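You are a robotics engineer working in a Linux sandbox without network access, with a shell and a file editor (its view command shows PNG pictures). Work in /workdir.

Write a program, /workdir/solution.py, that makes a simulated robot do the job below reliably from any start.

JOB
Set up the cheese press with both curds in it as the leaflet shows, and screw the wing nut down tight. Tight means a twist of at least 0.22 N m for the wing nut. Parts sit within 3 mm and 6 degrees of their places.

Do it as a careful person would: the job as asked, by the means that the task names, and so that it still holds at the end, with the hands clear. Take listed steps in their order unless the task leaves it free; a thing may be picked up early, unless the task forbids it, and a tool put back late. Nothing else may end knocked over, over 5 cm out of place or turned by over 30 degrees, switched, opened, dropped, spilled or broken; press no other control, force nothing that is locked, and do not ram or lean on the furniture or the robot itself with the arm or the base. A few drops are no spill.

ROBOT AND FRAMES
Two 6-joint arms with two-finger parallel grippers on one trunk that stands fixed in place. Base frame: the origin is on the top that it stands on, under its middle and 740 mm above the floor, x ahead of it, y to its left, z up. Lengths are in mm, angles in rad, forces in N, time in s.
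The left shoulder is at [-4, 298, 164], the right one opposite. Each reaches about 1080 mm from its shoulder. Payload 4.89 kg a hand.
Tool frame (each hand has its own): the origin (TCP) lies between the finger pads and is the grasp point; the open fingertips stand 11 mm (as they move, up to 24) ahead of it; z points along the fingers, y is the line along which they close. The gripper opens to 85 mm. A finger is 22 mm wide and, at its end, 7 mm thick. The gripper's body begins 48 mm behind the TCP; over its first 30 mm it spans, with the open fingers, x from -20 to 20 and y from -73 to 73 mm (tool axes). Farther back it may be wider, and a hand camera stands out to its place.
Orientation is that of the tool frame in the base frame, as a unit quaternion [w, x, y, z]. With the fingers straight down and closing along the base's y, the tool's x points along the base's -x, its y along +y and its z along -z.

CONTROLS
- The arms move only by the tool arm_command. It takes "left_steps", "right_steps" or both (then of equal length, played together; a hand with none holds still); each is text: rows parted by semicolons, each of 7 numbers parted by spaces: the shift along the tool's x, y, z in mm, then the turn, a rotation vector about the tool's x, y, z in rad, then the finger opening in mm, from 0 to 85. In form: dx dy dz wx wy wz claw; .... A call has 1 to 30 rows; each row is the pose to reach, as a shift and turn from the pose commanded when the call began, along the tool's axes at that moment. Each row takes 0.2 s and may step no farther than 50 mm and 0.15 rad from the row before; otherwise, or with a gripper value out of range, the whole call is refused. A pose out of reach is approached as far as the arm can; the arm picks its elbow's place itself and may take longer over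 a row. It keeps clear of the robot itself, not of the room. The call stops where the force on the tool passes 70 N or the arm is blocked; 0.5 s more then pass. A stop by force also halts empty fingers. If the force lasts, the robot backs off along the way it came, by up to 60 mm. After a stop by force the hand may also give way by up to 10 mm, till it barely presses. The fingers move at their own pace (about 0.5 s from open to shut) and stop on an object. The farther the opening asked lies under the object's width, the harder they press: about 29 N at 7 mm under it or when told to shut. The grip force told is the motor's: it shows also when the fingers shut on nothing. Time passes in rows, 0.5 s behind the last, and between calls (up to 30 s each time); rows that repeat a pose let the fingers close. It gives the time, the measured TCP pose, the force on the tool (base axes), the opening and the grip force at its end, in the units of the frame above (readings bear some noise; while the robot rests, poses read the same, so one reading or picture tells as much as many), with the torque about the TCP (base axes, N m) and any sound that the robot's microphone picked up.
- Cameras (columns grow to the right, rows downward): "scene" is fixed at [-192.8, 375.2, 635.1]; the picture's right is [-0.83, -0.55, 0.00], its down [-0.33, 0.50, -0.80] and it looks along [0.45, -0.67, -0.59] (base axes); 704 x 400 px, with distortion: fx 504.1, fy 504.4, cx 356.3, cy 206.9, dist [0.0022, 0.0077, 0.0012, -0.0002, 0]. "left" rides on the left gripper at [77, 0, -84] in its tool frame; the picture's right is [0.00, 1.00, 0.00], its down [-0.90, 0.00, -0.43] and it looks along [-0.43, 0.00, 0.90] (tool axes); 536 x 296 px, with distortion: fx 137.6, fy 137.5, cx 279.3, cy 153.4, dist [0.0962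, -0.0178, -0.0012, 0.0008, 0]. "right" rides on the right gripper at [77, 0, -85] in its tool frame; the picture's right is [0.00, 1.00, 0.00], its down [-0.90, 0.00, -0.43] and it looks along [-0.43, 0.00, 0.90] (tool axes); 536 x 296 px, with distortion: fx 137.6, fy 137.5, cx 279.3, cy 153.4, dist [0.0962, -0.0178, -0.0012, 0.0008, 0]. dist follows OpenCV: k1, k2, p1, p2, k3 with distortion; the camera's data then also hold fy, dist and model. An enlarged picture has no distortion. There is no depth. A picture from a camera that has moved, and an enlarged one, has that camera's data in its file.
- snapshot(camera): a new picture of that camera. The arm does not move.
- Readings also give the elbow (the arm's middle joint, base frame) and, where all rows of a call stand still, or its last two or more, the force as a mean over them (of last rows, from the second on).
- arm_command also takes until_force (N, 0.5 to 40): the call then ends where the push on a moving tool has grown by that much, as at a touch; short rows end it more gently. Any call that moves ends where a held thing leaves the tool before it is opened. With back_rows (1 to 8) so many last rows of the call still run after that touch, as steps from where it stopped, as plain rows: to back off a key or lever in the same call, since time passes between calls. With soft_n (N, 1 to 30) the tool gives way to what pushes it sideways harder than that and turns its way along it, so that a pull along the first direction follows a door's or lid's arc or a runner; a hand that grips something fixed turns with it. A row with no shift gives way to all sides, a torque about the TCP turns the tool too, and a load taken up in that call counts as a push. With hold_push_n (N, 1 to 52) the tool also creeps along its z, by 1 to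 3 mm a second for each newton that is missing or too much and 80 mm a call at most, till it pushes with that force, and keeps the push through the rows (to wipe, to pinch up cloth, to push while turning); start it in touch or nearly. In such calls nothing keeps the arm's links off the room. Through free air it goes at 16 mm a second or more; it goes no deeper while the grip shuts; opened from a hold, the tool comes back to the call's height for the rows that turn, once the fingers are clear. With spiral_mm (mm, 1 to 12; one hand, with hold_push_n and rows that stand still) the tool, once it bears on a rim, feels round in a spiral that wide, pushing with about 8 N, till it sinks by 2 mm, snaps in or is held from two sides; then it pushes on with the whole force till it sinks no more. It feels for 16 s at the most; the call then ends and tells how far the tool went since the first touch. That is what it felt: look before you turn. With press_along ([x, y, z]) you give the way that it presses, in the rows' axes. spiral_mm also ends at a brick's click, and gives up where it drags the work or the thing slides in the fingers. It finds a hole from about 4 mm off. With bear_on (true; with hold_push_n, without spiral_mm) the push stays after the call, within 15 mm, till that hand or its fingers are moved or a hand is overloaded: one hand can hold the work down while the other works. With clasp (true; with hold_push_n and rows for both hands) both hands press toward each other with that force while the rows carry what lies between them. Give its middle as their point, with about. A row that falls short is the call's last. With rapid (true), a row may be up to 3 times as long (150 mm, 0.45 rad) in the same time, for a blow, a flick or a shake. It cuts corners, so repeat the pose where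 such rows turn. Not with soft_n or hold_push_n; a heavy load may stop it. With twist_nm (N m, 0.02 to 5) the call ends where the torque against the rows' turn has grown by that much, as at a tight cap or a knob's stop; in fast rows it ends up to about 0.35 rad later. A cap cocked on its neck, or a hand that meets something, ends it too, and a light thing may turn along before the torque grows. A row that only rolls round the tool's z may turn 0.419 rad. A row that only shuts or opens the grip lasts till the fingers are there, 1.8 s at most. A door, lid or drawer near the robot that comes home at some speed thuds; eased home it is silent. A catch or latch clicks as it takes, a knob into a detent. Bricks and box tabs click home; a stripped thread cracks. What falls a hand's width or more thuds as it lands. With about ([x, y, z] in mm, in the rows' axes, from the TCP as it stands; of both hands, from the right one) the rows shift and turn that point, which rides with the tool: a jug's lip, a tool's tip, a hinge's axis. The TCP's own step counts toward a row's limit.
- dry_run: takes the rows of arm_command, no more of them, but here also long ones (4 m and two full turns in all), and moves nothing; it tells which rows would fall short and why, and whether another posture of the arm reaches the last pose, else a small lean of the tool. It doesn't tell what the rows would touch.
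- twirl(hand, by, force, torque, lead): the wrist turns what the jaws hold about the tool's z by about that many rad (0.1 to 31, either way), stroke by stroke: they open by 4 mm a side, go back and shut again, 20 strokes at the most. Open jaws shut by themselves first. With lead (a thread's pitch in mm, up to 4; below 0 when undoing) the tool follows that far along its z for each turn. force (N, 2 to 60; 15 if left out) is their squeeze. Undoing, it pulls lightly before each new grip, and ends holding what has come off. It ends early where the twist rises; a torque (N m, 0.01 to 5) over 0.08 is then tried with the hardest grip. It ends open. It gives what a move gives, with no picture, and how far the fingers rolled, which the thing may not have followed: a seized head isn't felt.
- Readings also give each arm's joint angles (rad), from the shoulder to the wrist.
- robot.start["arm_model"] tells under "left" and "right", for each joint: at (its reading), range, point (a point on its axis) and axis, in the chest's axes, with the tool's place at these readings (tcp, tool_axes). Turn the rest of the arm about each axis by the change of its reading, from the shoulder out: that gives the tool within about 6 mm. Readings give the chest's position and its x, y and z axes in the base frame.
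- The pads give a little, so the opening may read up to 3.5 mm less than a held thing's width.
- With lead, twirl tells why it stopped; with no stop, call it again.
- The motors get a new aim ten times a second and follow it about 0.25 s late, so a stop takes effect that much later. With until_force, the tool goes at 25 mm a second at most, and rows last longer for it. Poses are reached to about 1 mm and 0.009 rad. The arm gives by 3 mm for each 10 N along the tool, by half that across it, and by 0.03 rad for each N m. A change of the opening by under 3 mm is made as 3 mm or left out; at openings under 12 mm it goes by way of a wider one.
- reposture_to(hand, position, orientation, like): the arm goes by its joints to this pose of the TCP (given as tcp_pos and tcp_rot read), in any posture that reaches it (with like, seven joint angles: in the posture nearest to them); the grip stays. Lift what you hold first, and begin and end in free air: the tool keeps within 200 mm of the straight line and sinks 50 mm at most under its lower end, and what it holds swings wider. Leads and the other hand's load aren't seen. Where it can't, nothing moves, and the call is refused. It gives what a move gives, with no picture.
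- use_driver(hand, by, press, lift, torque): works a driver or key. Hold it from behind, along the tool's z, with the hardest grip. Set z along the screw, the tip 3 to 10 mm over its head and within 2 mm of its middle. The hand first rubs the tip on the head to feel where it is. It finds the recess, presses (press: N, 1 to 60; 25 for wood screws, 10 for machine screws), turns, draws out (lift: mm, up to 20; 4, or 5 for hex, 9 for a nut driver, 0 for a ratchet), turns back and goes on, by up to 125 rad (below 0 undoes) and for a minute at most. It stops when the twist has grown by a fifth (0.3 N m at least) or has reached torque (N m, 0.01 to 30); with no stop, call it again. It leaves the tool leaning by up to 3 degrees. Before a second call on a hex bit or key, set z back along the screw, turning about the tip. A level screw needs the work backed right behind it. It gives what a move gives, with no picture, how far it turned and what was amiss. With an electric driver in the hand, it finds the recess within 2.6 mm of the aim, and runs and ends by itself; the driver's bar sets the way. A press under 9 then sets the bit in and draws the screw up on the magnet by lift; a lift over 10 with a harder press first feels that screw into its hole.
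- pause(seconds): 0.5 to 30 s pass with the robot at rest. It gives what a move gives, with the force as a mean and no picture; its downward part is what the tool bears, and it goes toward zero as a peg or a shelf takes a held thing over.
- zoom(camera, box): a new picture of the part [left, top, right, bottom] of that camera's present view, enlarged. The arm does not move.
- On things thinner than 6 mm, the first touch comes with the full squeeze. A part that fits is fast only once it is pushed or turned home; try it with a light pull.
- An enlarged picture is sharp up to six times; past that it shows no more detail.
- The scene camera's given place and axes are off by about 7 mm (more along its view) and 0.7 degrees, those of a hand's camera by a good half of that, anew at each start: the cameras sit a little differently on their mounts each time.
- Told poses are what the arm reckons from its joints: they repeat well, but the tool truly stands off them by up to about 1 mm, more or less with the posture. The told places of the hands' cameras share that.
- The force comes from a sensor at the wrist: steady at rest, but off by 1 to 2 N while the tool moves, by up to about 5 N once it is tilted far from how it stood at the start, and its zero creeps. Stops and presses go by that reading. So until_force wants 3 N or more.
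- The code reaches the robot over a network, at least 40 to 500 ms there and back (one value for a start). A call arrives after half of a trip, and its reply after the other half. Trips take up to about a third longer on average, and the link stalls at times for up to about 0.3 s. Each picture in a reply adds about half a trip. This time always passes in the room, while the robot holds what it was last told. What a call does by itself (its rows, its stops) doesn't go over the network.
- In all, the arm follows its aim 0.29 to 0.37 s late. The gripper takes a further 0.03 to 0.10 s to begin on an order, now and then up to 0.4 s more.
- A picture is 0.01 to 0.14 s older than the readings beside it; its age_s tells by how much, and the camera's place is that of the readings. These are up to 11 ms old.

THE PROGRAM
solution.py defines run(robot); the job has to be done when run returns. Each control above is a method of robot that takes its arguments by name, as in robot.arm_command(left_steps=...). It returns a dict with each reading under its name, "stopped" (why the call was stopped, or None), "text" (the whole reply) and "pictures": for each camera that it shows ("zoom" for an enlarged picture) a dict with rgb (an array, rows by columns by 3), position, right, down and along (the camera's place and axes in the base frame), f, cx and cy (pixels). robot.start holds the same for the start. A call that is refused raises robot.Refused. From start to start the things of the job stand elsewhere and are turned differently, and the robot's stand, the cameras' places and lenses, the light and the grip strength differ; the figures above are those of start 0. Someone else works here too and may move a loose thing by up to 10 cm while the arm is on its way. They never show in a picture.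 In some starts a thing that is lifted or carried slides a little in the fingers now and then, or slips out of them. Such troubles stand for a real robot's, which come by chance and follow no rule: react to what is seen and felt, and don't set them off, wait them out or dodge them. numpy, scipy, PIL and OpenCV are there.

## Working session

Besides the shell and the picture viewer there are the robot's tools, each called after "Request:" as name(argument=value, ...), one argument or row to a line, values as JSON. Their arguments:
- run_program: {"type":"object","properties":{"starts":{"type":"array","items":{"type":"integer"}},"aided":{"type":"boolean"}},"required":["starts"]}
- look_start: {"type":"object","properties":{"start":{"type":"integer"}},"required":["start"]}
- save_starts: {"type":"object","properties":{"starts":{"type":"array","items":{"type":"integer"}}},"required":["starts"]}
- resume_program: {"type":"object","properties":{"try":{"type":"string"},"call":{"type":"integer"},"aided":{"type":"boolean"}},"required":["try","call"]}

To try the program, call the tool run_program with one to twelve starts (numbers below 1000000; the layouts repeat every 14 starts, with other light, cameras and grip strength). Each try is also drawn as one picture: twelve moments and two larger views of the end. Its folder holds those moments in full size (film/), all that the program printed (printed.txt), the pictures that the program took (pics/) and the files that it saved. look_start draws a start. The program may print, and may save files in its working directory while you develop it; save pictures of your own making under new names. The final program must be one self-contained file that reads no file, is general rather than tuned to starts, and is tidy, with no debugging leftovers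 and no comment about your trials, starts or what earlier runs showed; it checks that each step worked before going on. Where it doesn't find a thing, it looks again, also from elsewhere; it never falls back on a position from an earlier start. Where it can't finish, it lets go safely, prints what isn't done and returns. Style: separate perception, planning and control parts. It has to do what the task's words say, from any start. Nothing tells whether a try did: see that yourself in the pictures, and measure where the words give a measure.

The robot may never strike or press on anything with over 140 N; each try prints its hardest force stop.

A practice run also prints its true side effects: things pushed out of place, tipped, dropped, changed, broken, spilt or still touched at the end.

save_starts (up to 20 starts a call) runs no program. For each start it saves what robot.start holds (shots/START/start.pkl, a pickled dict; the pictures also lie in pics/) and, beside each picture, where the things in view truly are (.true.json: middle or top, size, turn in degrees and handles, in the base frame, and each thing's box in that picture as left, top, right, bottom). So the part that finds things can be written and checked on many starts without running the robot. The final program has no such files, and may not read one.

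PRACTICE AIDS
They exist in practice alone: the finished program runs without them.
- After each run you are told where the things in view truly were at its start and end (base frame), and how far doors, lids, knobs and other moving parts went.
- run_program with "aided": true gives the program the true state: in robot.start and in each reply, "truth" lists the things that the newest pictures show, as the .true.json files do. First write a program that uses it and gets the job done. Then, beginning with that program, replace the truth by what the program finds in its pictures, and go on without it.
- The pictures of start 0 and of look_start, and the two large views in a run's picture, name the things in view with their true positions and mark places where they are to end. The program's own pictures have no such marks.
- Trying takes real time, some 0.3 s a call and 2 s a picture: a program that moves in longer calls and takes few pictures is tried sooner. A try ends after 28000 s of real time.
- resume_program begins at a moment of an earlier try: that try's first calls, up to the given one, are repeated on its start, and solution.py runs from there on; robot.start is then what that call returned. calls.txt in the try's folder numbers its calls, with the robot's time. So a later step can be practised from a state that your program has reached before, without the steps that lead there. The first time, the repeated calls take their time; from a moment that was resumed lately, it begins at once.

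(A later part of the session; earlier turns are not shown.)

```bash
cd /workdir && ls -la . src dev && wc -l src/*.py && cat src/s0_geometry.py
```

```text
.:
total 40
drwxr-xr-x  8 agent agent 4096 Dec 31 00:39 .
drwxr-xr-x 22 root  root  4096 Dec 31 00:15 ..
drwxr-xr-x  3 agent agent 4096 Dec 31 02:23 dev
drwxr-xr-x  2 agent agent 4096 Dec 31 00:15 pics
drwxr-xr-x 34 agent agent 4096 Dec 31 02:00 runs
drwxr-xr-x 16 agent agent 4096 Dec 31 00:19 shots
-rw-r--r--  1 agent agent   97 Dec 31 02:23 solution.py
drwxr-xr-x  2 agent agent 4096 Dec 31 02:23 src
drwxr-xr-x  3 agent agent 4096 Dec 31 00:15 start0

dev:
total 31212
drwxr-xr-x 3 agent agent    4096 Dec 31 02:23 .
drwxr-xr-x 8 agent agent    4096 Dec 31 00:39 ..
drwxr-xr-x 2 agent agent    4096 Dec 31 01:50 __pycache__
-rw-r--r-- 1 agent agent  389563 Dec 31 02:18 a.png
-rw-r--r-- 1 agent agent 1612466 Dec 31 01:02 b.png
-rw-r--r-- 1 agent agent    2191 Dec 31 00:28 ba0.py
-rw-r--r-- 1 agent agent 3379693 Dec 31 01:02 c.png
-rw-r--r-- 1 agent agent     176 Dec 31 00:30 cal004.npy
-rw-r--r-- 1 agent agent     744 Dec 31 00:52 calls.py
-rw-r--r-- 1 agent agent    1064 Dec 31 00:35 cover.py
-rw-r--r-- 1 agent agent     705 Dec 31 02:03 data.py
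-rw-r--r-- 1 agent agent  634097 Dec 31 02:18 det_11.pkl
-rw-r--r-- 1 agent agent  675986 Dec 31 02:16 det_28.pkl
-rw-r--r-- 1 agent agent  632478 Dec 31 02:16 det_29.pkl
-rw-r--r-- 1 agent agent  628848 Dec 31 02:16 det_30.pkl
-rw-r--r-- 1 agent agent  649197 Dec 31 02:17 det_31.pkl
-rw-r--r-- 1 agent agent  794169 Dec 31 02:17 det_32.pkl
-rw-r--r-- 1 agent agent  625873 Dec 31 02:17 det_33.pkl
-rw-r--r-- 1 agent agent  630038 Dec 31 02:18 det_34.pkl
-rw-r--r-- 1 agent agent  668521 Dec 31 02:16 det_35.pkl
-rw-r--r-- 1 agent agent  644904 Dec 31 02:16 det_36.pkl
-rw-r--r-- 1 agent agent  655369 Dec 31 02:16 det_38.pkl
-rw-r--r-- 1 agent agent  641041 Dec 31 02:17 det_40.pkl
-rw-r--r-- 1 agent agent  644506 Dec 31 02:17 det_41.pkl
-rw-r--r-- 1 agent agent  623565 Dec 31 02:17 det_9.pkl
-rw-r--r-- 1 agent agent    3586 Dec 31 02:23 drv.py
-rw-r--r-- 1 agent agent   84843 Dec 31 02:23 final.py
-rw-r--r-- 1 agent agent    1294 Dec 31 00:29 geo.py
-rw-r--r-- 1 agent agent    5194 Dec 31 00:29 geo2.py
-rw-r--r-- 1 agent agent     893 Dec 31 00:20 lay.py
-rw-r--r-- 1 agent agent    3992 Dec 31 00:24 lib0.py
-rw-r--r-- 1 agent agent     988 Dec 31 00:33 mast.py
-rw-r--r-- 1 agent agent     290 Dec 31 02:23 mk.py
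-rw-r--r-- 1 agent agent     459 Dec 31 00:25 mont.py
-rw-r--r-- 1 agent agent     256 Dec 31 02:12 mount_11.npy
-rw-r--r-- 1 agent agent     256 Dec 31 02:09 mount_28.npy
-rw-r--r-- 1 agent agent     256 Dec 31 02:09 mount_29.npy
-rw-r--r-- 1 agent agent     256 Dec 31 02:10 mount_30.npy
-rw-r--r-- 1 agent agent     256 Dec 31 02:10 mount_31.npy
-rw-r--r-- 1 agent agent     256 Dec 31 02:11 mount_32.npy
-rw-r--r-- 1 agent agent     256 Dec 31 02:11 mount_33.npy
-rw-r--r-- 1 agent agent     256 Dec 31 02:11 mount_34.npy
-rw-r--r-- 1 agent agent     256 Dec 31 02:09 mount_35.npy
-rw-r--r-- 1 agent agent     256 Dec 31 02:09 mount_36.npy
-rw-r--r-- 1 agent agent     256 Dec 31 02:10 mount_38.npy
-rw-r--r-- 1 agent agent     256 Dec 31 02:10 mount_40.npy
-rw-r--r-- 1 agent agent     256 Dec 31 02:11 mount_41.npy
-rw-r--r-- 1 agent agent     256 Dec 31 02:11 mount_9.npy
-rw-r--r-- 1 agent agent  475173 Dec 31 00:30 o_bar1.png
-rw-r--r-- 1 agent agent  644378 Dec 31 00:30 o_base1.png
-rw-r--r-- 1 agent agent  538149 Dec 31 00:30 o_base2.png
-rw-r--r-- 1 agent agent  473600 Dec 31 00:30 o_blk1.png
-rw-r--r-- 1 agent agent  485997 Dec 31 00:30 o_crd1.png
-rw-r--r-- 1 agent agent  510408 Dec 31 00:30 o_fol1.png
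-rw-r--r-- 1 agent agent  486016 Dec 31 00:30 o_fol2.png
-rw-r--r-- 1 agent agent  510881 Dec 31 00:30 o_mld1.png
-rw-r--r-- 1 agent agent  546923 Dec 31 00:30 o_mld2.png
-rw-r--r-- 1 agent agent  478974 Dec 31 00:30 o_nut1.png
-rw-r--r-- 1 agent agent  495979 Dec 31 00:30 o_nut2.png
-rw-r--r-- 1 agent agent  615384 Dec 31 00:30 o_pan1.png
-rw-r--r-- 1 agent agent  632461 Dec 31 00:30 o_pan2.png
-rw-r--r-- 1 agent agent  601521 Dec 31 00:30 o_rod1.png
-rw-r--r-- 1 agent agent  460947 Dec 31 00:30 o_rod2.png
-rw-r--r-- 1 agent agent  537684 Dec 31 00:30 o_spr1.png
-rw-r--r-- 1 agent agent  473400 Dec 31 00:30 o_wash1.png
-rw-r--r-- 1 agent agent  343926 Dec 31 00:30 r1.png
-rw-r--r-- 1 agent agent  297738 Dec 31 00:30 r2.png
-rw-r--r-- 1 agent agent  289529 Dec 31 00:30 r3.png
-rw-r--r-- 1 agent agent  282042 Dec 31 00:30 r4.png
-rw-r--r-- 1 agent agent  322545 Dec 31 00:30 r5.png
-rw-r--r-- 1 agent agent  426916 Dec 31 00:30 r6.png
-rw-r--r-- 1 agent agent    1087 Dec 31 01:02 rec.py
-rw-r--r-- 1 agent agent    1692 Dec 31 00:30 rectify.py
-rw-r--r-- 1 agent agent 1641294 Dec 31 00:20 scenes0.png
-rw-r--r-- 1 agent agent 1726007 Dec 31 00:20 scenes1.png
-rw-r--r-- 1 agent agent 1723056 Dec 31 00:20 scenes2.png
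-rw-r--r-- 1 agent agent  931618 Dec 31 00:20 scenes3.png
-rw-r--r-- 1 agent agent   86696 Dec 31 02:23 sol.py
-rw-r--r-- 1 agent agent     821 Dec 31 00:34 t1.py
-rw-r--r-- 1 agent agent     662 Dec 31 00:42 t2.py
-rw-r--r-- 1 agent agent     837 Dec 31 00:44 t3.py
-rw-r--r-- 1 agent agent     189 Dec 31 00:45 t4.py
-rw-r--r-- 1 agent agent     772 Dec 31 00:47 t5.py
-rw-r--r-- 1 agent agent     670 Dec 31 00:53 t6.py
-rw-r--r-- 1 agent agent    1152 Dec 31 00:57 t7.py
-rw-r--r-- 1 agent agent     499 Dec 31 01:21 t8.py
-rw-r--r-- 1 agent agent     623 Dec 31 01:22 t9.py
-rw-r--r-- 1 agent agent     224 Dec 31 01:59 u1.py
-rw-r--r-- 1 agent agent    1402 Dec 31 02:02 u2.py
-rw-r--r-- 1 agent agent     859 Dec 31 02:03 u3.py
-rw-r--r-- 1 agent agent    1037 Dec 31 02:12 u4.py
-rw-r--r-- 1 agent agent    1224 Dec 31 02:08 u5.py
-rw-r--r-- 1 agent agent     960 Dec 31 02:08 u6.py
-rw-r--r-- 1 agent agent    1179 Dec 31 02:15 u7.py
-rw-r--r-- 1 agent agent     440 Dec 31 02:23 u8.py
-rw-r--r-- 1 agent agent    1622 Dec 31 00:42 viz.py
-rw-r--r-- 1 agent agent      97 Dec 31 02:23 whole.py

src:
total 104
drwxr-xr-x 2 agent agent  4096 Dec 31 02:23 .
drwxr-xr-x 8 agent agent  4096 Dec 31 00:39 ..
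-rw-r--r-- 1 agent agent 14216 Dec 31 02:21 s0_geometry.py
-rw-r--r-- 1 agent agent 11400 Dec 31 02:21 s1a_fit.py
-rw-r--r-- 1 agent agent 11891 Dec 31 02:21 s1b_scan.py
-rw-r--r-- 1 agent agent  5542 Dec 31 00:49 s2a_arm.py
-rw-r--r-- 1 agent agent 13425 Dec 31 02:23 s2b_plan.py
-rw-r--r-- 1 agent agent  7260 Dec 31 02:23 s3_control.py
-rw-r--r-- 1 agent agent 22962 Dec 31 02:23 s4_job.py
  317 src/s0_geometry.py
  229 src/s1a_fit.py
  219 src/s1b_scan.py
  102 src/s2a_arm.py
  280 src/s2b_plan.py
  156 src/s3_control.py
  451 src/s4_job.py
 1754 total
"""Assemble the cheese press as its leaflet shows and screw the wing nut tight.

The right hand does the work and looks with its own camera; the left one stands aside.
Lengths are in mm and angles in rad. A pose is a 4 x 4 matrix in the base frame.

    GEOMETRY    poses and the shapes of the kit and the hand
    PERCEPTION  finding the parts and fitting their outlines to pictures
    PLANNING    arm kinematics, clearances, grasps and paths
    CONTROL     moving, gripping, feeling and taking pictures
    THE JOB     the leaflet's steps, each with its check
"""
import collections
import contextlib
import copy
import functools
import itertools
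from dataclasses import dataclass, field

import cv2
import numpy as np
from scipy import ndimage
from scipy.spatial import cKDTree
from scipy.spatial.transform import Rotation

# ======================================================================================
# GEOMETRY
# ======================================================================================

PI = np.pi
X, Y, Z = np.eye(3)


def shift(x=0.0, y=0.0, z=0.0):
    pose = np.eye(4)
    pose[:3, 3] = x, y, z
    return pose


def turn(rotation_vector):
    pose = np.eye(4)
    pose[:3, :3] = cv2.Rodrigues(np.array(rotation_vector, float))[0]
    return pose


def placed(position, yaw=0.0):
    return shift(*position) @ turn(Z * yaw)


def inverse(pose):
    result = np.eye(4)
    result[:3, :3] = pose[:3, :3].T
    result[:3, 3] = -pose[:3, :3].T @ pose[:3, 3]
    return result


def apply(pose, points):
    return np.asarray(points, float) @ pose[:3, :3].T + pose[:3, 3]


def rotation_of(pose):
    return Rotation.from_matrix(pose[:3, :3]).as_rotvec()


def yaw_of(pose):
    return np.arctan2(pose[1, 0], pose[0, 0])


def lean_of(pose):
    """The angle between the pose's z and the vertical."""
    return np.arccos(np.clip(pose[2, 2], -1, 1))


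def wrapped(angle, period=2 * PI):
    return (angle + period / 2) % period - period / 2


def length(vectors):
    return np.linalg.norm(vectors, axis=-1)


def unit(vectors):
    return vectors / (length(vectors)[..., None] + 1e-12)


def flat_gap(pose, other):
    return length(pose[:2, 3] - other[:2, 3])


def between(start, end, share):
    """The pose at that share of the straight way from start to end."""
    pose = start @ turn(rotation_of(inverse(start) @ end) * share)
    pose[:3, 3] = start[:3, 3] + share * (end[:3, 3] - start[:3, 3])
    return pose


def tool_down(position, heading, tilt=0.0):
    """A hand that points down, with its camera looking toward heading; tilt raises that look."""
    return placed(position, heading) @ turn(Y * (PI - tilt))


class Solid:
    """A union of boxes (x0, x1, y0, y1, z0, z1) and upright tubes (x, y, bore, radius, z0, z1)."""

    def __init__(self, boxes=(), tubes=()):
        boxes = np.sort(np.array(boxes, float).reshape(-1, 3, 2), axis=2)
        self.low, self.high = boxes[..., 0], boxes[..., 1]
        self.tubes = np.array(tubes, float).reshape(-1, 6)
        around = [[(x - r, x + r), (y - r, y + r), (z0, z1)] for x, y, _, r, z0, z1 in self.tubes]
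        self.corners = np.array([corner for box in [*boxes, *around] for corner in itertools.product(*box)])
        self.bounds = self.corners.min(axis=0), self.corners.max(axis=0)

    def distance(self, points):
        """How far each point lies outside; below zero inside."""
        points = points[:, None]
        over = np.maximum(self.low - points, points - self.high)
        x, y, bore, radius, z0, z1 = self.tubes.T
        radial = np.hypot(points[..., 0] - x, points[..., 1] - y)
        ring = np.stack([np.maximum(radial - radius, np.where(bore > 0, bore - radial, -radius)),
                         np.maximum(z0 - points[..., 2], points[..., 2] - z1)], axis=-1)
        gaps = [length(np.maximum(d, 0)) + np.minimum(d.max(axis=-1), 0) for d in (over, ring)]
        return np.hstack(gaps).min(axis=1)

    def hides(self, points, eye, grow):
        """Whether the solid, grown by that much, stands between each point and the eye."""
        points = points[:, None]
        ray = eye - points + 1e-7
        a, b = (self.low - grow - points) / ray, (self.high + grow - points) / ray
        enter, leave = np.minimum(a, b).max(axis=-1), np.maximum(a, b).min(axis=-1)
        hidden = (np.maximum(enter, 0) < np.minimum(leave, 1)).any(axis=1)

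        x, y, bore, radius, z0, z1 = self.tubes.T
        a, b = (z0 - grow - points[..., 2]) / ray[..., 2], (z1 + grow - points[..., 2]) / ray[..., 2]
        dx, dy = points[..., 0] - x, points[..., 1] - y
        square = ray[..., 0] ** 2 + ray[..., 1] ** 2
        nearest = -(dx * ray[..., 0] + dy * ray[..., 1]) / square
        miss = (dx ** 2 + dy ** 2) / square - nearest ** 2
        outer = np.sqrt(np.maximum((radius + grow) ** 2 / square - miss, 0))
        inner = np.sqrt(np.maximum(np.where(bore > 0, bore - grow, 0) ** 2 / square - miss, 0))
        enter = np.maximum(np.maximum(np.minimum(a, b), nearest - outer), 0)
        leave = np.minimum(np.minimum(np.maximum(a, b), nearest + outer), 1)
        through_bore = (nearest - inner <= enter) & (leave <= nearest + inner)
        return hidden | ((enter < leave) & ~through_bore).any(axis=1)

    def surface(self, spacing):
        def span(a, b):
            return np.linspace(a, b, int(np.ceil((b - a) / spacing)) + 1)

        points = []
        for low, high in zip(self.low, self.high):
            grid = np.stack(np.meshgrid(*map(span, low, high)), axis=-1).reshape(-1, 3)
            points.append(grid[((grid == low) | (grid == high)).any(axis=1)])
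        for x, y, bore, radius, z0, z1 in self.tubes:
            for r, z in itertools.product(span(bore, radius), span(z0, z1)):
                if r == radius or z in (z0, z1):
                    points.append(ring(r, z, x, y, count=int(2 * PI * r / spacing) + 3)[0])
        return np.vstack(points)


def ring(radius, z, x=0.0, y=0.0, count=None):
    """Points and tangents along a level circle."""
    angle = np.linspace(0, 2 * PI, count or int(np.clip(2.5 * radius, 24, 56)), endpoint=False)
    cos, sin, zero = np.cos(angle), np.sin(angle), np.zeros_like(angle)
    return np.c_[x + radius * cos, y + radius * sin, z + zero], np.c_[-sin, cos, zero]


def line(start, end, count=None):
    start, end = np.array(start, float), np.array(end, float)
    count = count or int(np.clip(1.6 * np.sqrt(length(end - start)), 3, 24))
    share = (np.arange(count)[:, None] + 0.5) / count
    return start + share * (end - start), np.tile(unit(end - start), (count, 1))


def rectangle(half_x, half_y, z):
    corners = [(half_x, half_y, z), (-half_x, half_y, z), (-half_x, -half_y, z), (half_x, -half_y, z)]
    return [line(corners[k - 1], corners[k]) for k in range(4)]


def block(half_x, half_y, z0, z1):
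    uprights = [line((sx * half_x, sy * half_y, z0), (sx * half_x, sy * half_y, z1))
                for sx in (-1, 1) for sy in (-1, 1)]
    return rectangle(half_x, half_y, z0) + rectangle(half_x, half_y, z1) + uprights


class Shape:
    """A part in its own frame: it stands on z = 0 and its long side lies along x.

    edges are its sharp edges, posts its upright cylinders (radius, z0, z1), whose outline depends
    on the eye. It looks the same again after a turn by period; 0 means that it is round. A
    reversible part is the same upside down.
    """

    def __init__(self, name, solid, edges, posts=(), period=0.0, reversible=False):
        self.name, self.solid, self.posts, self.period, self.reversible = name, solid, posts, period, reversible
        self.points = np.vstack([points for points, _ in edges])
        self.tangents = np.vstack([tangents for _, tangents in edges])
        self.cloud = solid.surface(5.0)
        self.height = self.cloud[:, 2].max()
        self.radius = length(self.cloud[:, :2]).max()
        self.scale = np.ones(3)

    def squeezed(self, width):
        """The same shape, with its outline pressed to that width along y."""
        shape = copy.copy(self)
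        shape.scale = np.array([1, width / (2 * self.radius), 1])
        return shape

    def guises(self, pose):
        """All poses that put the shape where this one does."""
        if not self.period and lean_of(pose) > 0.02:
            pose = pose @ turn(Z * np.arctan2(pose[2, 1], pose[2, 0]))
        flips = [np.eye(4), shift(z=self.height) @ turn(Y * PI)][:1 + self.reversible]
        return [pose @ flip @ turn(Z * spin) for flip in flips
                for spin in np.arange(0, 2 * PI - 0.01, self.period or PI / 12)]

    def outline(self, eye):
        """The edge points and their tangents that an eye at that place sees."""
        edges, eye = [(self.points, self.tangents)], eye / self.scale
        bearing, away = np.arctan2(eye[1], eye[0]), length(eye[:2])
        for radius, z0, z1 in self.posts:
            if away > 1.2 * radius:
                for side in bearing + np.array([-1, 1]) * np.arccos(radius / away):
                    x, y = radius * np.cos(side), radius * np.sin(side)
                    edges.append(line((x, y, z0), (x, y, z1), int(3 * np.sqrt(z1 - z0))))
        points, tangents = (np.vstack(column) for column in zip(*edges))
        seen = ~self.solid.hides(points, eye, -0.12)
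        return points[seen] * self.scale, unit(tangents[seen] * self.scale)


def wing_edges():
    profile = [(9, 2.2), (15.3, 5), (21.8, 13.5), (21.2, 19.5), (18.5, 22), (13, 22), (9, 13)]
    return [line((end * x0, side, z0), (end * x1, side, z1))
            for end in (-1, 1) for side in (-2.4, 2.4)
            for (x0, z0), (x1, z1) in zip(profile, profile[1:])]


BOARD_TOP, RAIL_TOP, ROD_TOP, ROD_RADIUS, PITCH = 24.0, 30.0, 180.0, 4.0, 1.25
PAN_FLOOR, MOULD_FLOOR, SEAT_OFFSET, FOLLOWER_SHOULDER = 4.0, 3.0, 52.0, 44.0

PRESS = Shape("press base",
              Solid([(-110, 110, -55, 55, 0, BOARD_TOP), (-70, 70, 43, 51, BOARD_TOP, RAIL_TOP),
                     (-70, 70, -51, -43, BOARD_TOP, RAIL_TOP)], [(0, 0, 0, ROD_RADIUS, BOARD_TOP, ROD_TOP - 1)]),
              block(110, 55, 0, BOARD_TOP) + [ring(3.05, ROD_TOP)]
              + [line((-70, y, RAIL_TOP), (70, y, RAIL_TOP)) for y in (-51, -43, 43, 51)],
              [(ROD_RADIUS, BOARD_TOP + 8, ROD_TOP - 2)], PI)
ROD_END = Shape("rod", Solid(tubes=[(0, 0, 0, ROD_RADIUS, -40, -1.8), (0, 0, 0, 3.05, -2, 0)]),
                [ring(3.05, 0, count=32), ring(ROD_RADIUS, -1.8, count=32)], [(ROD_RADIUS, -40, -2)])
PAN = Shape("whey pan",
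            Solid([(-94, 94, -42, 42, 0, PAN_FLOOR), (-94, 94, 40, 42, 0, 16), (-94, 94, -42, -40, 0, 16),
                   (92, 94, -42, 42, 0, 16), (-94, -92, -42, 42, 0, 16)],
                  [(side * SEAT_OFFSET, 0, 34.5, 36.5, 0, 10) for side in (-1, 1)]),
            block(94, 42, 0, 16) + rectangle(92, 40, 16) + [ring(4.75, PAN_FLOOR, count=32)]
            + [ring(radius, 10, side * SEAT_OFFSET, count=32) for side in (-1, 1) for radius in (34.5, 36.5)],
            period=PI)
MOULD = Shape("cheese mould", Solid(tubes=[(0, 0, 29.5, 32.5, 0, 62), (0, 0, 0, 32.5, 0, MOULD_FLOOR)]),
              [ring(32.5, 62), ring(29.5, 62), ring(32.5, 0)], [(32.5, 0, 62)])
CURD = Shape("curd", Solid(tubes=[(0, 0, 0, 27.4, 4, 38), (0, 0, 0, 24.4, 0, 42)]),
             [ring(24.4, 42), ring(27.4, 38), ring(27.4, 4), ring(24.4, 0)], [(27.4, 4, 38)], reversible=True)
FOLLOWER = Shape("follower",
                 Solid(tubes=[(0, 0, 0, 28.5, 0, 10), (0, 0, 0, 11, 10, FOLLOWER_SHOULDER),
                              (0, 0, 0, 3.9, FOLLOWER_SHOULDER, 51), (0, 0, 0, 2.3, 51, 54)]),
                 [ring(28.5, 0), ring(28.5, 10), ring(11, 10), ring(11, FOLLOWER_SHOULDER), ring(2.3, 54, count=10)],
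                 [(11, 10, FOLLOWER_SHOULDER), (3.9, FOLLOWER_SHOULDER, 50)])
BAR = Shape("crossbar", Solid([(-80, 80, -15, 15, 0, 16)]),
            block(80, 15, 0, 16) + [ring(4.7, 16)] + [ring(5.3, 16, side * SEAT_OFFSET) for side in (-1, 1)],
            period=PI, reversible=True)
SPRING = Shape("spring", Solid(tubes=[(0, 0, 6.2, 9.4, 1, 29), (0, 0, 7.3, 8.3, 0, 30)]),
               [ring(9.4, 29), ring(6.2, 29), ring(9.4, 1), ring(6.2, 1)], [(9.4, 1, 29)], reversible=True)
WASHER = Shape("washer", Solid(tubes=[(0, 0, 4.5, 14, 0, 4)]),
               [ring(14, 4, count=48), ring(4.5, 4), ring(14, 0)], reversible=True)
NUT = Shape("wing nut",
            Solid([(end * x0, end * x1, -2.3, 2.3, z0, z1) for end in (-1, 1)
                   for x0, x1, z0, z1 in ((8, 15, 5, 13), (13, 21, 13, 21.7), (10.5, 18, 9, 17))],
                  [(0, 0, 4.2, 9, 0, 11)]),
            [ring(9, 11, count=36), ring(4.2, 11), ring(9, 0)] + wing_edges(), [(9, 0, 11)], PI)
PEG_BLOCK = Shape("peg block", Solid([(-50, 50, -22, 22, 0, 10)]), block(50, 22, 0, 10), period=PI)
SLATE = Shape("slate", Solid([(-78, 78, -36, 36, 0, 8)]), block(78, 36, 0, 8), period=PI)

OPEN = 85.0


def finger_reach(opening):
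    """How far the fingertips stand ahead of the TCP: they swing on links as they close."""
    return np.sqrt(57.15 ** 2 - (opening / 2 - 4.9) ** 2) - 32.3


@functools.lru_cache(maxsize=None)
def gripper(opening):
    """Solids in the tool frame: the fingertips, the rest of the hand, and what the camera sees of it."""
    half, tip = opening / 2, finger_reach(opening)

    def pairs(*finger):
        return [(-x, x, side * max(half + y0, 0), side * min(half + y1, 73), z0, z1)
                for side in (-1, 1) for x, y0, y1, z0, z1 in finger]

    tips = pairs((11, 0, 7, tip - 38, tip), (7.5, 7, 13, tip - 40, tip - 6))
    links = pairs((15, 0, 16, tip - 50, tip - 38), (15, 0, 33, tip - 62, tip - 44), (20, -8, 42, -62, tip - 61))
    body = [(-20, 20, -73, 73, -100, -52), (-59, -30, -20, 20, -125, -82),
            (62, 102, -20, 20, -122, -82), (30, 70, -12, 12, -125, -104)]
    return Solid(tips), Solid(links + body, [(0, 0, 0, 39, -160, -98)]), Solid(tips + links + body[:1])


@dataclass(eq=False)
class Part:
    shape: Shape
    pose: np.ndarray

    @property
    def middle(self):
        return apply(self.pose, Z * self.shape.height / 2)

    @property
    def cloud(self):
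        return apply(self.pose, self.shape.cloud)

    @property
    def screen(self):
        return self.shape.solid, self.pose
```

```bash
cd /workdir && cat src/s1a_fit.py
```

```text
# ======================================================================================
# PERCEPTION
# ======================================================================================

def camera_pose(picture):
    """The camera's pose as the robot tells it."""
    u, _, v = np.linalg.svd(np.array([picture[key] for key in ("right", "down", "along")]).T)
    pose = shift(*picture["position"])
    pose[:3, :3] = u @ v
    return pose


@dataclass
class Mount:
    """How the camera truly sits, relative to its told pose."""
    error: np.ndarray = field(default_factory=lambda: np.eye(4))


class View:
    """A picture without distortion.

    What is known to stand in its way is given as screens, (solid, pose) pairs, and as balls.
    """

    def __init__(self, picture, mount, screens=(), balls=None):
        self.rgb, self.told, self.mount = picture["rgb"], camera_pose(picture), mount
        self.focal, self.centre = picture["f"], np.array([picture["cx"], picture["cy"]]) - 0.5
        self.screens = list(screens)
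        self.open = np.zeros(self.rgb.shape[:2], np.uint8)
        self.open[3:-3, 3:-3] = 1
        if balls:
            self.cover(*balls)
        smooth = cv2.GaussianBlur(self.rgb.astype(np.float32), (0, 0), 0.9)
        red, green, blue = np.log(smooth + 4).transpose(2, 0, 1)
        self.tints = np.dstack([red - green, blue - green, green])
        channels = smooth @ np.array([[0.4, 0.4, 0.4], [1, -1, 0], [0.35, 0.35, -0.7]], np.float32).T
        level = cv2.GaussianBlur(channels[..., 0], (0, 0), 5)[..., None] + 30
        self.slopes = [cv2.Sobel(channels, -1, dx, 1 - dx) / (8 * level) for dx in (1, 0)]
        self.grain = float(np.percentile(np.hypot(*map(length, self.slopes)), 35))

    @property
    def camera(self):
        return self.told @ self.mount.error

    @property
    def eye(self):
        return self.camera[:3, 3]

    def project(self, points):
        local = apply(inverse(self.camera), points)
        return local[..., :2] / np.maximum(local[..., 2:], 1) * self.focal + self.centre

    def rays(self, pixels):
        flat = (np.asarray(pixels, float) - self.centre) / self.focal
        return np.concatenate([flat, np.ones_like(flat[..., :1])], axis=-1) @ self.camera[:3, :3].T

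    def cover(self, centres, radii):
        height, width = self.open.shape
        rays = unit(self.rays(np.dstack(np.meshgrid(np.arange(1.5, width, 4), np.arange(1.5, height, 4)))))
        offsets = centres - self.eye
        clear = (rays @ offsets.T < np.sqrt(np.maximum(length(offsets) ** 2 - radii ** 2, 0))).all(axis=2)
        self.open &= np.kron(clear, np.ones((4, 4), np.uint8))[:height, :width]

    def sample(self, points):
        """The pixels (rows, columns) at which the points show, and whether they do."""
        pixels = np.rint(self.project(points)).astype(int).clip(0, np.array(self.open.shape[::-1]) - 1)
        index = pixels[..., 1], pixels[..., 0]
        return index, self.open[index] > 0

    def sees(self, points, screens=()):
        return self.sample(points)[1] & ~hidden(points, self.eye, [*self.screens, *screens])

    def edges(self, pixels, normals, reach):
        """Offsets (px) and weights of the clearest edges that cross each normal."""
        steps = np.arange(-reach, reach + 0.1, 0.5)
        grid = (pixels[:, None] + steps[:, None] * normals[:, None]).astype(np.float32)
        dx, dy = (cv2.remap(slope, grid[..., 0], grid[..., 1], cv2.INTER_CUBIC) for slope in self.slopes)
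        nx, ny = normals.T[..., None, None]
        across, along = length(dx * nx + dy * ny), length(dy * nx - dx * ny)
        before, middle, after = across[:, :-2], across[:, 1:-1], across[:, 2:]
        clear = np.maximum(middle - 1.5 * along[:, 1:-1] - self.grain, 0)
        weight = np.where((middle > before) & (middle >= after), clear / (clear + 0.006 + self.grain), 0)
        offset = steps[1:-1] + 0.25 * (after - before) / np.maximum(2 * middle - before - after, 1e-9)
        best = np.argsort(-weight, axis=1)[:, :8]
        return np.take_along_axis(offset, best, 1).clip(-reach, reach), np.take_along_axis(weight, best, 1)


def hidden(points, eye, screens, grow=1.0):
    """Which points lie behind one of the (solid, pose) pairs."""
    result = np.zeros(len(points), bool)
    for solid, pose in screens:
        back = inverse(pose)
        result |= solid.hides(apply(back, points), apply(back, eye), grow)
    return result


class Trace:
    """A shape's outline in a view and the edges found near it, measured in mm across the line of sight."""

    def __init__(self, shape, pose, view, screens, reach):
        points, tangents = shape.outline(apply(inverse(pose), view.eye))
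        points, tangents = apply(pose, points), tangents @ pose[:3, :3].T
        seen = view.sees(points, screens)
        self.points, tangents = points[seen], tangents[seen]
        if not seen.any():
            return
        camera = view.camera
        pixels = view.project(self.points)
        normals = unit(view.project(self.points + 0.1 * tangents) - pixels) @ np.array([[0, 1], [-1, 0]])
        self.pixel = apply(inverse(camera), self.points)[:, 2] / view.focal
        recede = -(normals * (pixels - view.centre)).sum(axis=1) / view.focal
        self.gradient = np.c_[normals, recede] @ camera[:3, :3].T
        offsets, self.weights = view.edges(pixels, normals, int(np.clip(reach / self.pixel.min(), 5, 90)))
        self.offsets = offsets * self.pixel[:, None]

    def jacobian(self, frame):
        """How the outline moves with shifts along the frame's axes and turns about them."""
        return np.hstack([self.gradient @ frame[:3, :3],
                          np.cross(self.points - frame[:3, 3], self.gradient) @ frame[:3, :3]])


class Evidence:
    """Several traces as one problem, linear in the unknowns."""

    def __init__(self, traces, jacobians):
        self.jacobian = np.vstack(jacobians)
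        self.offsets, self.weights = (np.vstack([getattr(t, key) for t in traces]) for key in ("offsets", "weights"))
        self.sigma = np.hypot(0.9 * np.concatenate([t.pixel for t in traces]), 0.15)

    def agreement(self, change, widen=1.0):
        misses = self.offsets - (self.jacobian @ change)[:, None]
        return self.weights * np.exp(-0.5 * (misses / (widen * self.sigma[:, None])) ** 2)

    def search(self, slack):
        """The best change within the slack, by a swarm that draws together."""
        random = np.random.default_rng(0)
        rows = np.arange(len(self.sigma))
        scatter = length(self.jacobian * slack)
        bins = np.linspace(-4, 4, 241)
        swarm = random.normal(size=(2500, len(slack))) * 1.2
        for spread in (0.3, 0.2, 0.13, 0.08, 0.05, 0.03, 0.02):
            width = np.hypot(self.sigma, 0.7 * spread * scatter)
            span = scatter + self.sigma
            misses = self.offsets[:, None] - (bins * span[:, None])[..., None]
            table = (self.weights[:, None] * np.exp(-0.5 * (misses / width[:, None, None]) ** 2)).max(axis=2)
            cells = np.rint(((swarm * slack) @ self.jacobian.T / span + 4) * 30).astype(int).clip(0, 240)
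            score = table[rows, cells].mean(axis=1) - 0.004 * (swarm ** 2).sum(axis=1)
            best = swarm[np.argsort(-score)[:30]]
            swarm = np.vstack([best, np.repeat(best, 25, axis=0) + random.normal(size=(750, len(slack))) * spread])
        return best[0] * slack

    def settle(self, slack, done):
        """The change that brings the outline onto its nearest edges; done is the change made so far."""
        change = np.zeros(len(slack))
        scaled = self.jacobian * slack
        for widen in (2.0, 1.6, 1.3, 1.0, 1.0):
            agreement = self.agreement(change, widen)
            nearest = agreement.argmax(axis=1)[:, None]
            weight = np.take_along_axis(agreement, nearest, 1)[:, 0] / self.sigma ** 2 / 3
            target = np.take_along_axis(self.offsets, nearest, 1)[:, 0]
            change = slack * np.linalg.solve(scaled.T * weight @ scaled + np.eye(len(slack)),
                                             scaled.T * weight @ target - done / np.maximum(slack, 1e-9))
        return change


def nudged(pose, frame, change):
    return frame @ shift(*change[:3]) @ turn(change[3:]) @ inverse(frame) @ pose


def fit(shape, pose, views, slack, frame=None, screens=()):
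    """Fit a shape's outline to the views, starting at pose.

    slack tells how far it may shift along and turn about the axes of frame (by default the base's
    axes at the part's middle). Returns the pose and the share of the outline that lies on edges.
    """
    slack, done = np.array(slack, float), np.zeros(6)
    if frame is None:
        frame = shift(*apply(pose, Z * shape.height / 2))
    wide = 3 * (length(slack[:3]) + length(slack[3:]) * shape.radius / 2)
    for reach in (wide, 2.0, 1.0, 1.0):
        traces = [t for t in (Trace(shape, pose, view, screens, reach) for view in views) if len(t.points)]
        if sum(len(t.points) for t in traces) < 20:
            return pose, 0.0
        evidence = Evidence(traces, [t.jacobian(frame) for t in traces])
        change = evidence.search(slack) if reach is wide else evidence.settle(slack, done)
        pose, done = nudged(pose, frame, change), done + change
    return pose, float(evidence.agreement(change, 1.3).max(axis=1).mean())


def calibrate(mount, sightings):
    """Correct the camera's mount so that parts fit in all their views at once.

    sightings are (part, its views, its slack). The parts' poses are corrected too. Returns the fit's quality.
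    """
    slack = np.concatenate([[4, 4, 4, 0.007, 0.007, 0.007], *(own for _, _, own in sightings)])
    done = np.zeros(len(slack))
    for round_ in range(6):
        traces, jacobians = [], []
        for k, (part, views, _) in enumerate(sightings, 1):
            for view in views:
                seen = part.pose
                if round_ < 2:
                    loose = np.array([4, 4, 2, 0, 0, 0.02 * bool(part.shape.period)]) / (1 + 2 * round_)
                    seen, quality = fit(part.shape, seen, [view], loose)
                    if quality < 0.35:
                        continue
                trace = Trace(part.shape, seen, view, (), 1.5)
                if len(trace.points) < 20:
                    continue
                jacobian = np.zeros((len(trace.points), len(slack)))
                jacobian[:, :6] = -trace.jacobian(view.camera)
                jacobian[:, 6 * k:6 * k + 6] = trace.jacobian(shift(*part.pose[:3, 3]))
                if round_ < 2:
                    moved = trace.points - apply(part.pose @ inverse(seen), trace.points)
                    trace.offsets = np.tile((moved * trace.gradient).sum(axis=1)[:, None], trace.offsets.shape[1])
                    trace.pixel = trace.pixel + 3.0 / (1 + 4 * round_)
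                traces.append(trace)
                jacobians.append(jacobian)
        if not traces:
            return 0.0
        evidence = Evidence(traces, jacobians)
        change = evidence.settle(slack, done)
        done += change
        mount.error = mount.error @ shift(*change[:3]) @ turn(change[3:6])
        for k, (part, _, _) in enumerate(sightings, 1):
            part.pose = nudged(part.pose, shift(*part.pose[:3, 3]), change[6 * k:6 * k + 6])
    return float(evidence.agreement(change, 1.3).max(axis=1).mean())
```

```bash
cd /workdir && cat src/s1b_scan.py
```

```text
# Colours as View.tints has them, less the table's: redness, blueness and brightness; then the leeway in hue.
COLOURS = {PRESS: (0.49, -0.38, -0.15, 0.13), PAN: (0.19, 0.09, -0.05, 0.16), MOULD: (0.20, 0.09, 0.25, 0.10),
           CURD: (0.23, 0.04, 0.65, 0.13), FOLLOWER: (0.40, -0.21, 0.05, 0.12), BAR: (0.46, -0.40, -0.55, 0.18),
           SPRING: (0.87, 0.00, -0.60, 0.30), WASHER: (0.30, 0.03, -0.05, 0.14), NUT: (0.35, -0.62, -0.60, 0.33),
           SLATE: (0.14, 0.19, 0.05, 0.08), PEG_BLOCK: (0.30, -0.12, -0.05, 0.10)}
PEG_TOP = 20.0   # where the washer waits
CELL = 2.5
FOUND = 0.32   # the least agreement with the pictures at which a part counts as seen
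ZENITH = np.array([0.1, 0.1, 1e5])


def table_colour(views):
    tints = np.vstack([view.tints[::4, ::4].reshape(-1, 3) for view in views])
    colour = np.median(tints[(tints[:, 0] < -0.07) & (tints[:, 1] < 0.02)], axis=0)
    return np.median(tints[length(tints[:, :2] - colour[:2]) < 0.12], axis=0)


def is_table(tints):
    """Whether colours, less the table's, show the bare table."""
    return length(tints[..., :2]) < 0.125 - 0.04 * tints[..., 2].clip(-1.5, 0)


def likeness(shape, tints):
    *colour, leeway = COLOURS[shape]
    return np.exp(-0.5 * length((tints - np.float32(colour)) / np.float32([leeway, leeway, 0.7])) ** 2)


def face(shape, pose, eye):
    """Points on the side of a part that the eye sees, a little inside its outline."""
    points = shape.cloud[::len(shape.cloud) // 400 + 1]
    local_eye = apply(inverse(pose), eye)
    points = points[~shape.solid.hides(points, local_eye, -0.3)]
    depth = shape.solid.distance(points - 1.5 * unit(local_eye - points))
    return apply(pose, points[depth <= np.median(depth) + 0.1])


def surface_tints(part, views, table, screens=()):
    tints = [np.zeros((0, 3))]
    for view in views:
        points = face(part.shape, part.pose, view.eye)
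        tints.append(view.tints[view.sample(points[view.sees(points, screens)])[0]] - table)
    return np.vstack(tints)


def on_table(shape):
    """The slack of a part that stands on the table."""
    return [5, 5, 0.4, 0, 0, 0.05 if shape.period else 0]


def stances(shape):
    """The ways in which a loose part may rest."""
    poses = [np.eye(4)]
    if shape is WASHER:
        poses.append(shift(z=PEG_TOP))
    if shape in (MOULD, CURD, SPRING):
        poses.append(shift(-shape.height / 2, 0, shape.radius) @ turn(Y * PI / 2))
    return poses


class Scan:
    """The table as a set of views shows it, on a grid of cells."""

    def __init__(self, views, table):
        self.views, self.table = views, table
        x, y = np.meshgrid(np.arange(-120, 740, CELL), np.arange(-800, 340, CELL))
        self.cells = np.dstack([x, y, 0 * x])
        self.levels = {}
        self.bare = ndimage.binary_opening(self.shows_table(self.cells) > 0, np.ones((3, 3)))
        patches, _ = ndimage.label(self.bare)
        main = patches == np.bincount(patches[self.bare], minlength=2).argmax()
        self.top = self.region(cv2.boxPoints(cv2.minAreaRect(self.cells[main][:, :2].astype(np.float32))))

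    def region(self, points, grow=0.0):
        """The cells under the hull of the points."""
        mask = np.zeros(self.cells.shape[:2], np.uint8)
        corners = np.rint((points[:, :2] - self.cells[0, 0, :2]) / CELL).astype(np.int32)
        cv2.fillConvexPoly(mask, cv2.convexHull(corners), 1)
        return ndimage.distance_transform_edt(1 - mask) * CELL <= grow if mask.any() else mask > 0

    def shows_table(self, points):
        """How many views see the bare table through each point."""
        count = 0
        for view in self.views:
            index, seen = view.sample(points)
            count += seen & ndimage.binary_erosion(is_table(view.tints - self.table), np.ones((3, 3)))[index]
        return count

    def level(self, z):
        """For each cell at that height: the edge that the views agree on, with its angle doubled, and the colour."""
        if z not in self.levels:
            edges, tints, count = 0, 0, 0
            for view in self.views:
                pixels = view.project(self.cells + Z * z).astype(np.float32)
                seen, tint, dx, dy = (cv2.remap(image, pixels, None, cv2.INTER_NEAREST)
                                      for image in (view.open, view.tints, *view.slopes))
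                by_y, by_x = np.gradient(pixels, axis=(0, 1))
                along = by_x + 1j * by_y
                doubled = ((dx * along[..., :1] + dy * along[..., 1:]) ** 2).sum(axis=2)
                clear = np.maximum(np.sqrt((dx * dx + dy * dy).sum(axis=2)) - 1.5 * view.grain, 0)
                edges += seen * doubled / (abs(doubled) + 1e-12) * clear / (clear + 0.02)
                tints += seen[..., None] * (tint - self.table)
                count += seen.astype(np.float32)
            self.levels[z] = edges / (count + 1), tints / np.maximum(count, 1)[..., None]
        return self.levels[z]

    @staticmethod
    def gather(layer, points, weights):
        """For each cell, the weighted mean of layer(z) over the points, taken as offsets from the cell."""
        steps = np.rint(points[:, :2] / CELL).astype(int)
        reach, heights = abs(steps).max(), 8 * np.rint(points[:, 2] / 8).astype(int)
        total = 0
        for z in np.unique(heights):
            kernel = np.zeros((2 * reach + 1,) * 2, np.float32)
            np.add.at(kernel, tuple((steps[heights == z] + reach).T[::-1]), weights[heights == z])
            total += cv2.filter2D(np.ascontiguousarray(layer(z)), -1, kernel, borderType=cv2.BORDER_CONSTANT)
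        return total / len(points)

    def guesses(self, shape, stance, allowed, count):
        """The poses in that stance whose outline and colour from above match best, with their scores."""
        colour = functools.lru_cache(maxsize=None)(lambda z: likeness(shape, self.level(z)[1]))
        yaws = np.arange(0, PI if lean_of(stance) else shape.period or 0.01, np.clip(9 / shape.radius, 0.1, 0.4))
        eye = apply(inverse(stance), ZENITH)
        points, tangents = shape.outline(eye)
        points, tangents = apply(stance, points), tangents @ stance[:3, :3].T
        level = (points[:, 2] > 3) & (points[:, 2] < 70) & (abs(tangents[:, 2]) < 0.8)
        top = face(shape, stance, ZENITH)
        top = top[top[:, 2] < 70]
        low, high = top.min(axis=0) - 9, top.max(axis=0) + 9
        border = np.vstack([side for side, _ in rectangle(*(high - low)[:2] / 2, np.median(top[:, 2]))])
        patch = np.vstack([top, border + (low + high) * [0.5, 0.5, 0]])
        contrast = np.r_[np.full(len(top), 1 / len(top)), np.full(len(border), -1 / len(border))] * len(patch)
        scores = []
        for yaw in yaws:
            doubled = -np.exp(2j * (np.arctan2(tangents[level, 1], tangents[level, 0]) + yaw))
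            outline = apply(turn(Z * yaw), points[level])
            scores.append(self.gather(lambda z: self.level(z)[0].real, outline, doubled.real)
                          + self.gather(lambda z: self.level(z)[0].imag, outline, doubled.imag)
                          + 0.6 * self.gather(colour, apply(turn(Z * yaw), patch), contrast))
        best, turned = np.max(scores, axis=0) * allowed, np.argmax(scores, axis=0)
        found = []
        for _ in range(count):
            cell = np.unravel_index(best.argmax(), best.shape)
            found.append((best[cell], placed(self.cells[cell], yaws[turned[cell]]) @ stance))
            best[length(self.cells - self.cells[cell]) < min(shape.radius, 30)] = 0
        return found

    def calibrate(self):
        """Correct the camera's mount roughly, from the parts that are found even without that."""
        parts = [Part(shape, pose) for shape, count in ((PRESS, 1), (PAN, 1), (MOULD, 2))
                 for _, pose in self.guesses(shape, np.eye(4), self.top, count)]
        calibrate(self.views[0].mount, [(part, self.views, on_table(part.shape)) for part in parts])

    def verify(self, shape, pose, screens, askew=False):
        """Fit a guess to the views. Returns how well outline and colour agree, and the part."""
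        screens = [(solid, place) for solid, place in screens if flat_gap(place, pose) < 170]
        spin = min(3 / shape.radius, 0.2) if shape.period or lean_of(pose) > 0.5 else 0
        rise = 0.5 if shape in (PRESS, SLATE, PEG_BLOCK) else 4
        fitted, quality = fit(shape, pose, self.views, [2.5, 2.5, rise, 0, 0, spin], screens=screens)
        if askew or shape is CURD:
            tilt = min(4 / shape.radius, 0.12)
            leaning, better = fit(shape, fitted, self.views, [2.5, 2.5, 3, tilt, tilt, 3 * spin], screens=screens)
            if better > quality + 0.04:
                fitted, quality = leaning, better
        part = Part(shape, fitted)
        tints = surface_tints(part, self.views, self.table, screens)
        if not len(tints) or part.cloud[:, 2].min() < -6:
            return 0.0, part
        return quality * np.sqrt(np.median(likeness(shape, tints))), part

    def find_press(self, before=None, riders=()):
        """The press's pose, or None. riders are the parts that were on it when it stood at the pose before."""
        poses = [pose for _, pose in self.guesses(PRESS, np.eye(4), self.top, 3)]
        if before is not None:
            poses = [before, *(placed(pose[:3, 3], yaw_of(before) + wrapped(yaw_of(pose) - yaw_of(before), PI))
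                               for pose in poses)]
        fits = [self.verify(PRESS, pose, [(part.shape.solid, pose @ inverse(before) @ part.pose) for part in riders])
                for pose in poses]
        log("find", "press", fits)
        merit, press = max(fits, key=lambda entry: entry[0])
        return press.pose if merit > FOUND else None

    def find(self, shape, count, known, hints=()):
        """Up to count parts of that shape, apart from the known ones. hints are further poses to try."""
        allowed, screens = self.top.copy(), [part.screen for part in known]
        for part in known:
            if part.shape not in (SLATE, PEG_BLOCK):
                allowed &= ~self.region(part.cloud, 5)
        guesses = [guess for stance in stances(shape) for guess in self.guesses(shape, stance, allowed, count + 2)]
        least = 0.6 * max(score for score, _ in guesses)
        fits = [self.verify(shape, pose, screens) for score, pose in guesses if score > least]
        fits += [self.verify(shape, pose, screens, askew=True) for pose in hints]
        log("find", shape.name, fits)
        found = []
        for merit, part in sorted(fits, key=lambda entry: -entry[0]):
            if merit > FOUND and all(length(part.middle - other.middle) > 1.6 * shape.radius for other in found):
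                found.append(part)
        return found[:count]

    def clutter(self, known, robot):
        """Points on whatever else stands on the table, as tall as the views leave room for.

        robot is the capsules that stand on the table.
        """
        suspect = self.top & ~self.bare
        for part in known:
            suspect &= ~self.region(part.cloud, 7)
        points = self.cells[suspect]
        screens = [part.screen for part in known]
        seen = sum(view.sample(points)[1] & ~hidden(points, view.eye, screens, 4.0) for view in self.views)
        suspect[suspect] = (seen > 0) & (capsule_distance(points + 10 * Z, robot) > 25)
        suspect = ndimage.binary_dilation(ndimage.binary_opening(suspect, np.ones((4, 4))))[::3, ::3]
        columns = self.cells[::3, ::3][suspect][:, None] + np.arange(4, 290, 8.0)[:, None] * Z
        filled = np.logical_and.accumulate(self.shows_table(columns) == 0, axis=1)
        heights = np.zeros(suspect.shape, int)
        heights[suspect] = filled.sum(axis=1)
        buried = ndimage.minimum_filter(heights, 3)[suspect] - 1
        return columns[filled & (np.arange(filled.shape[1]) >= buried[:, None])]
```

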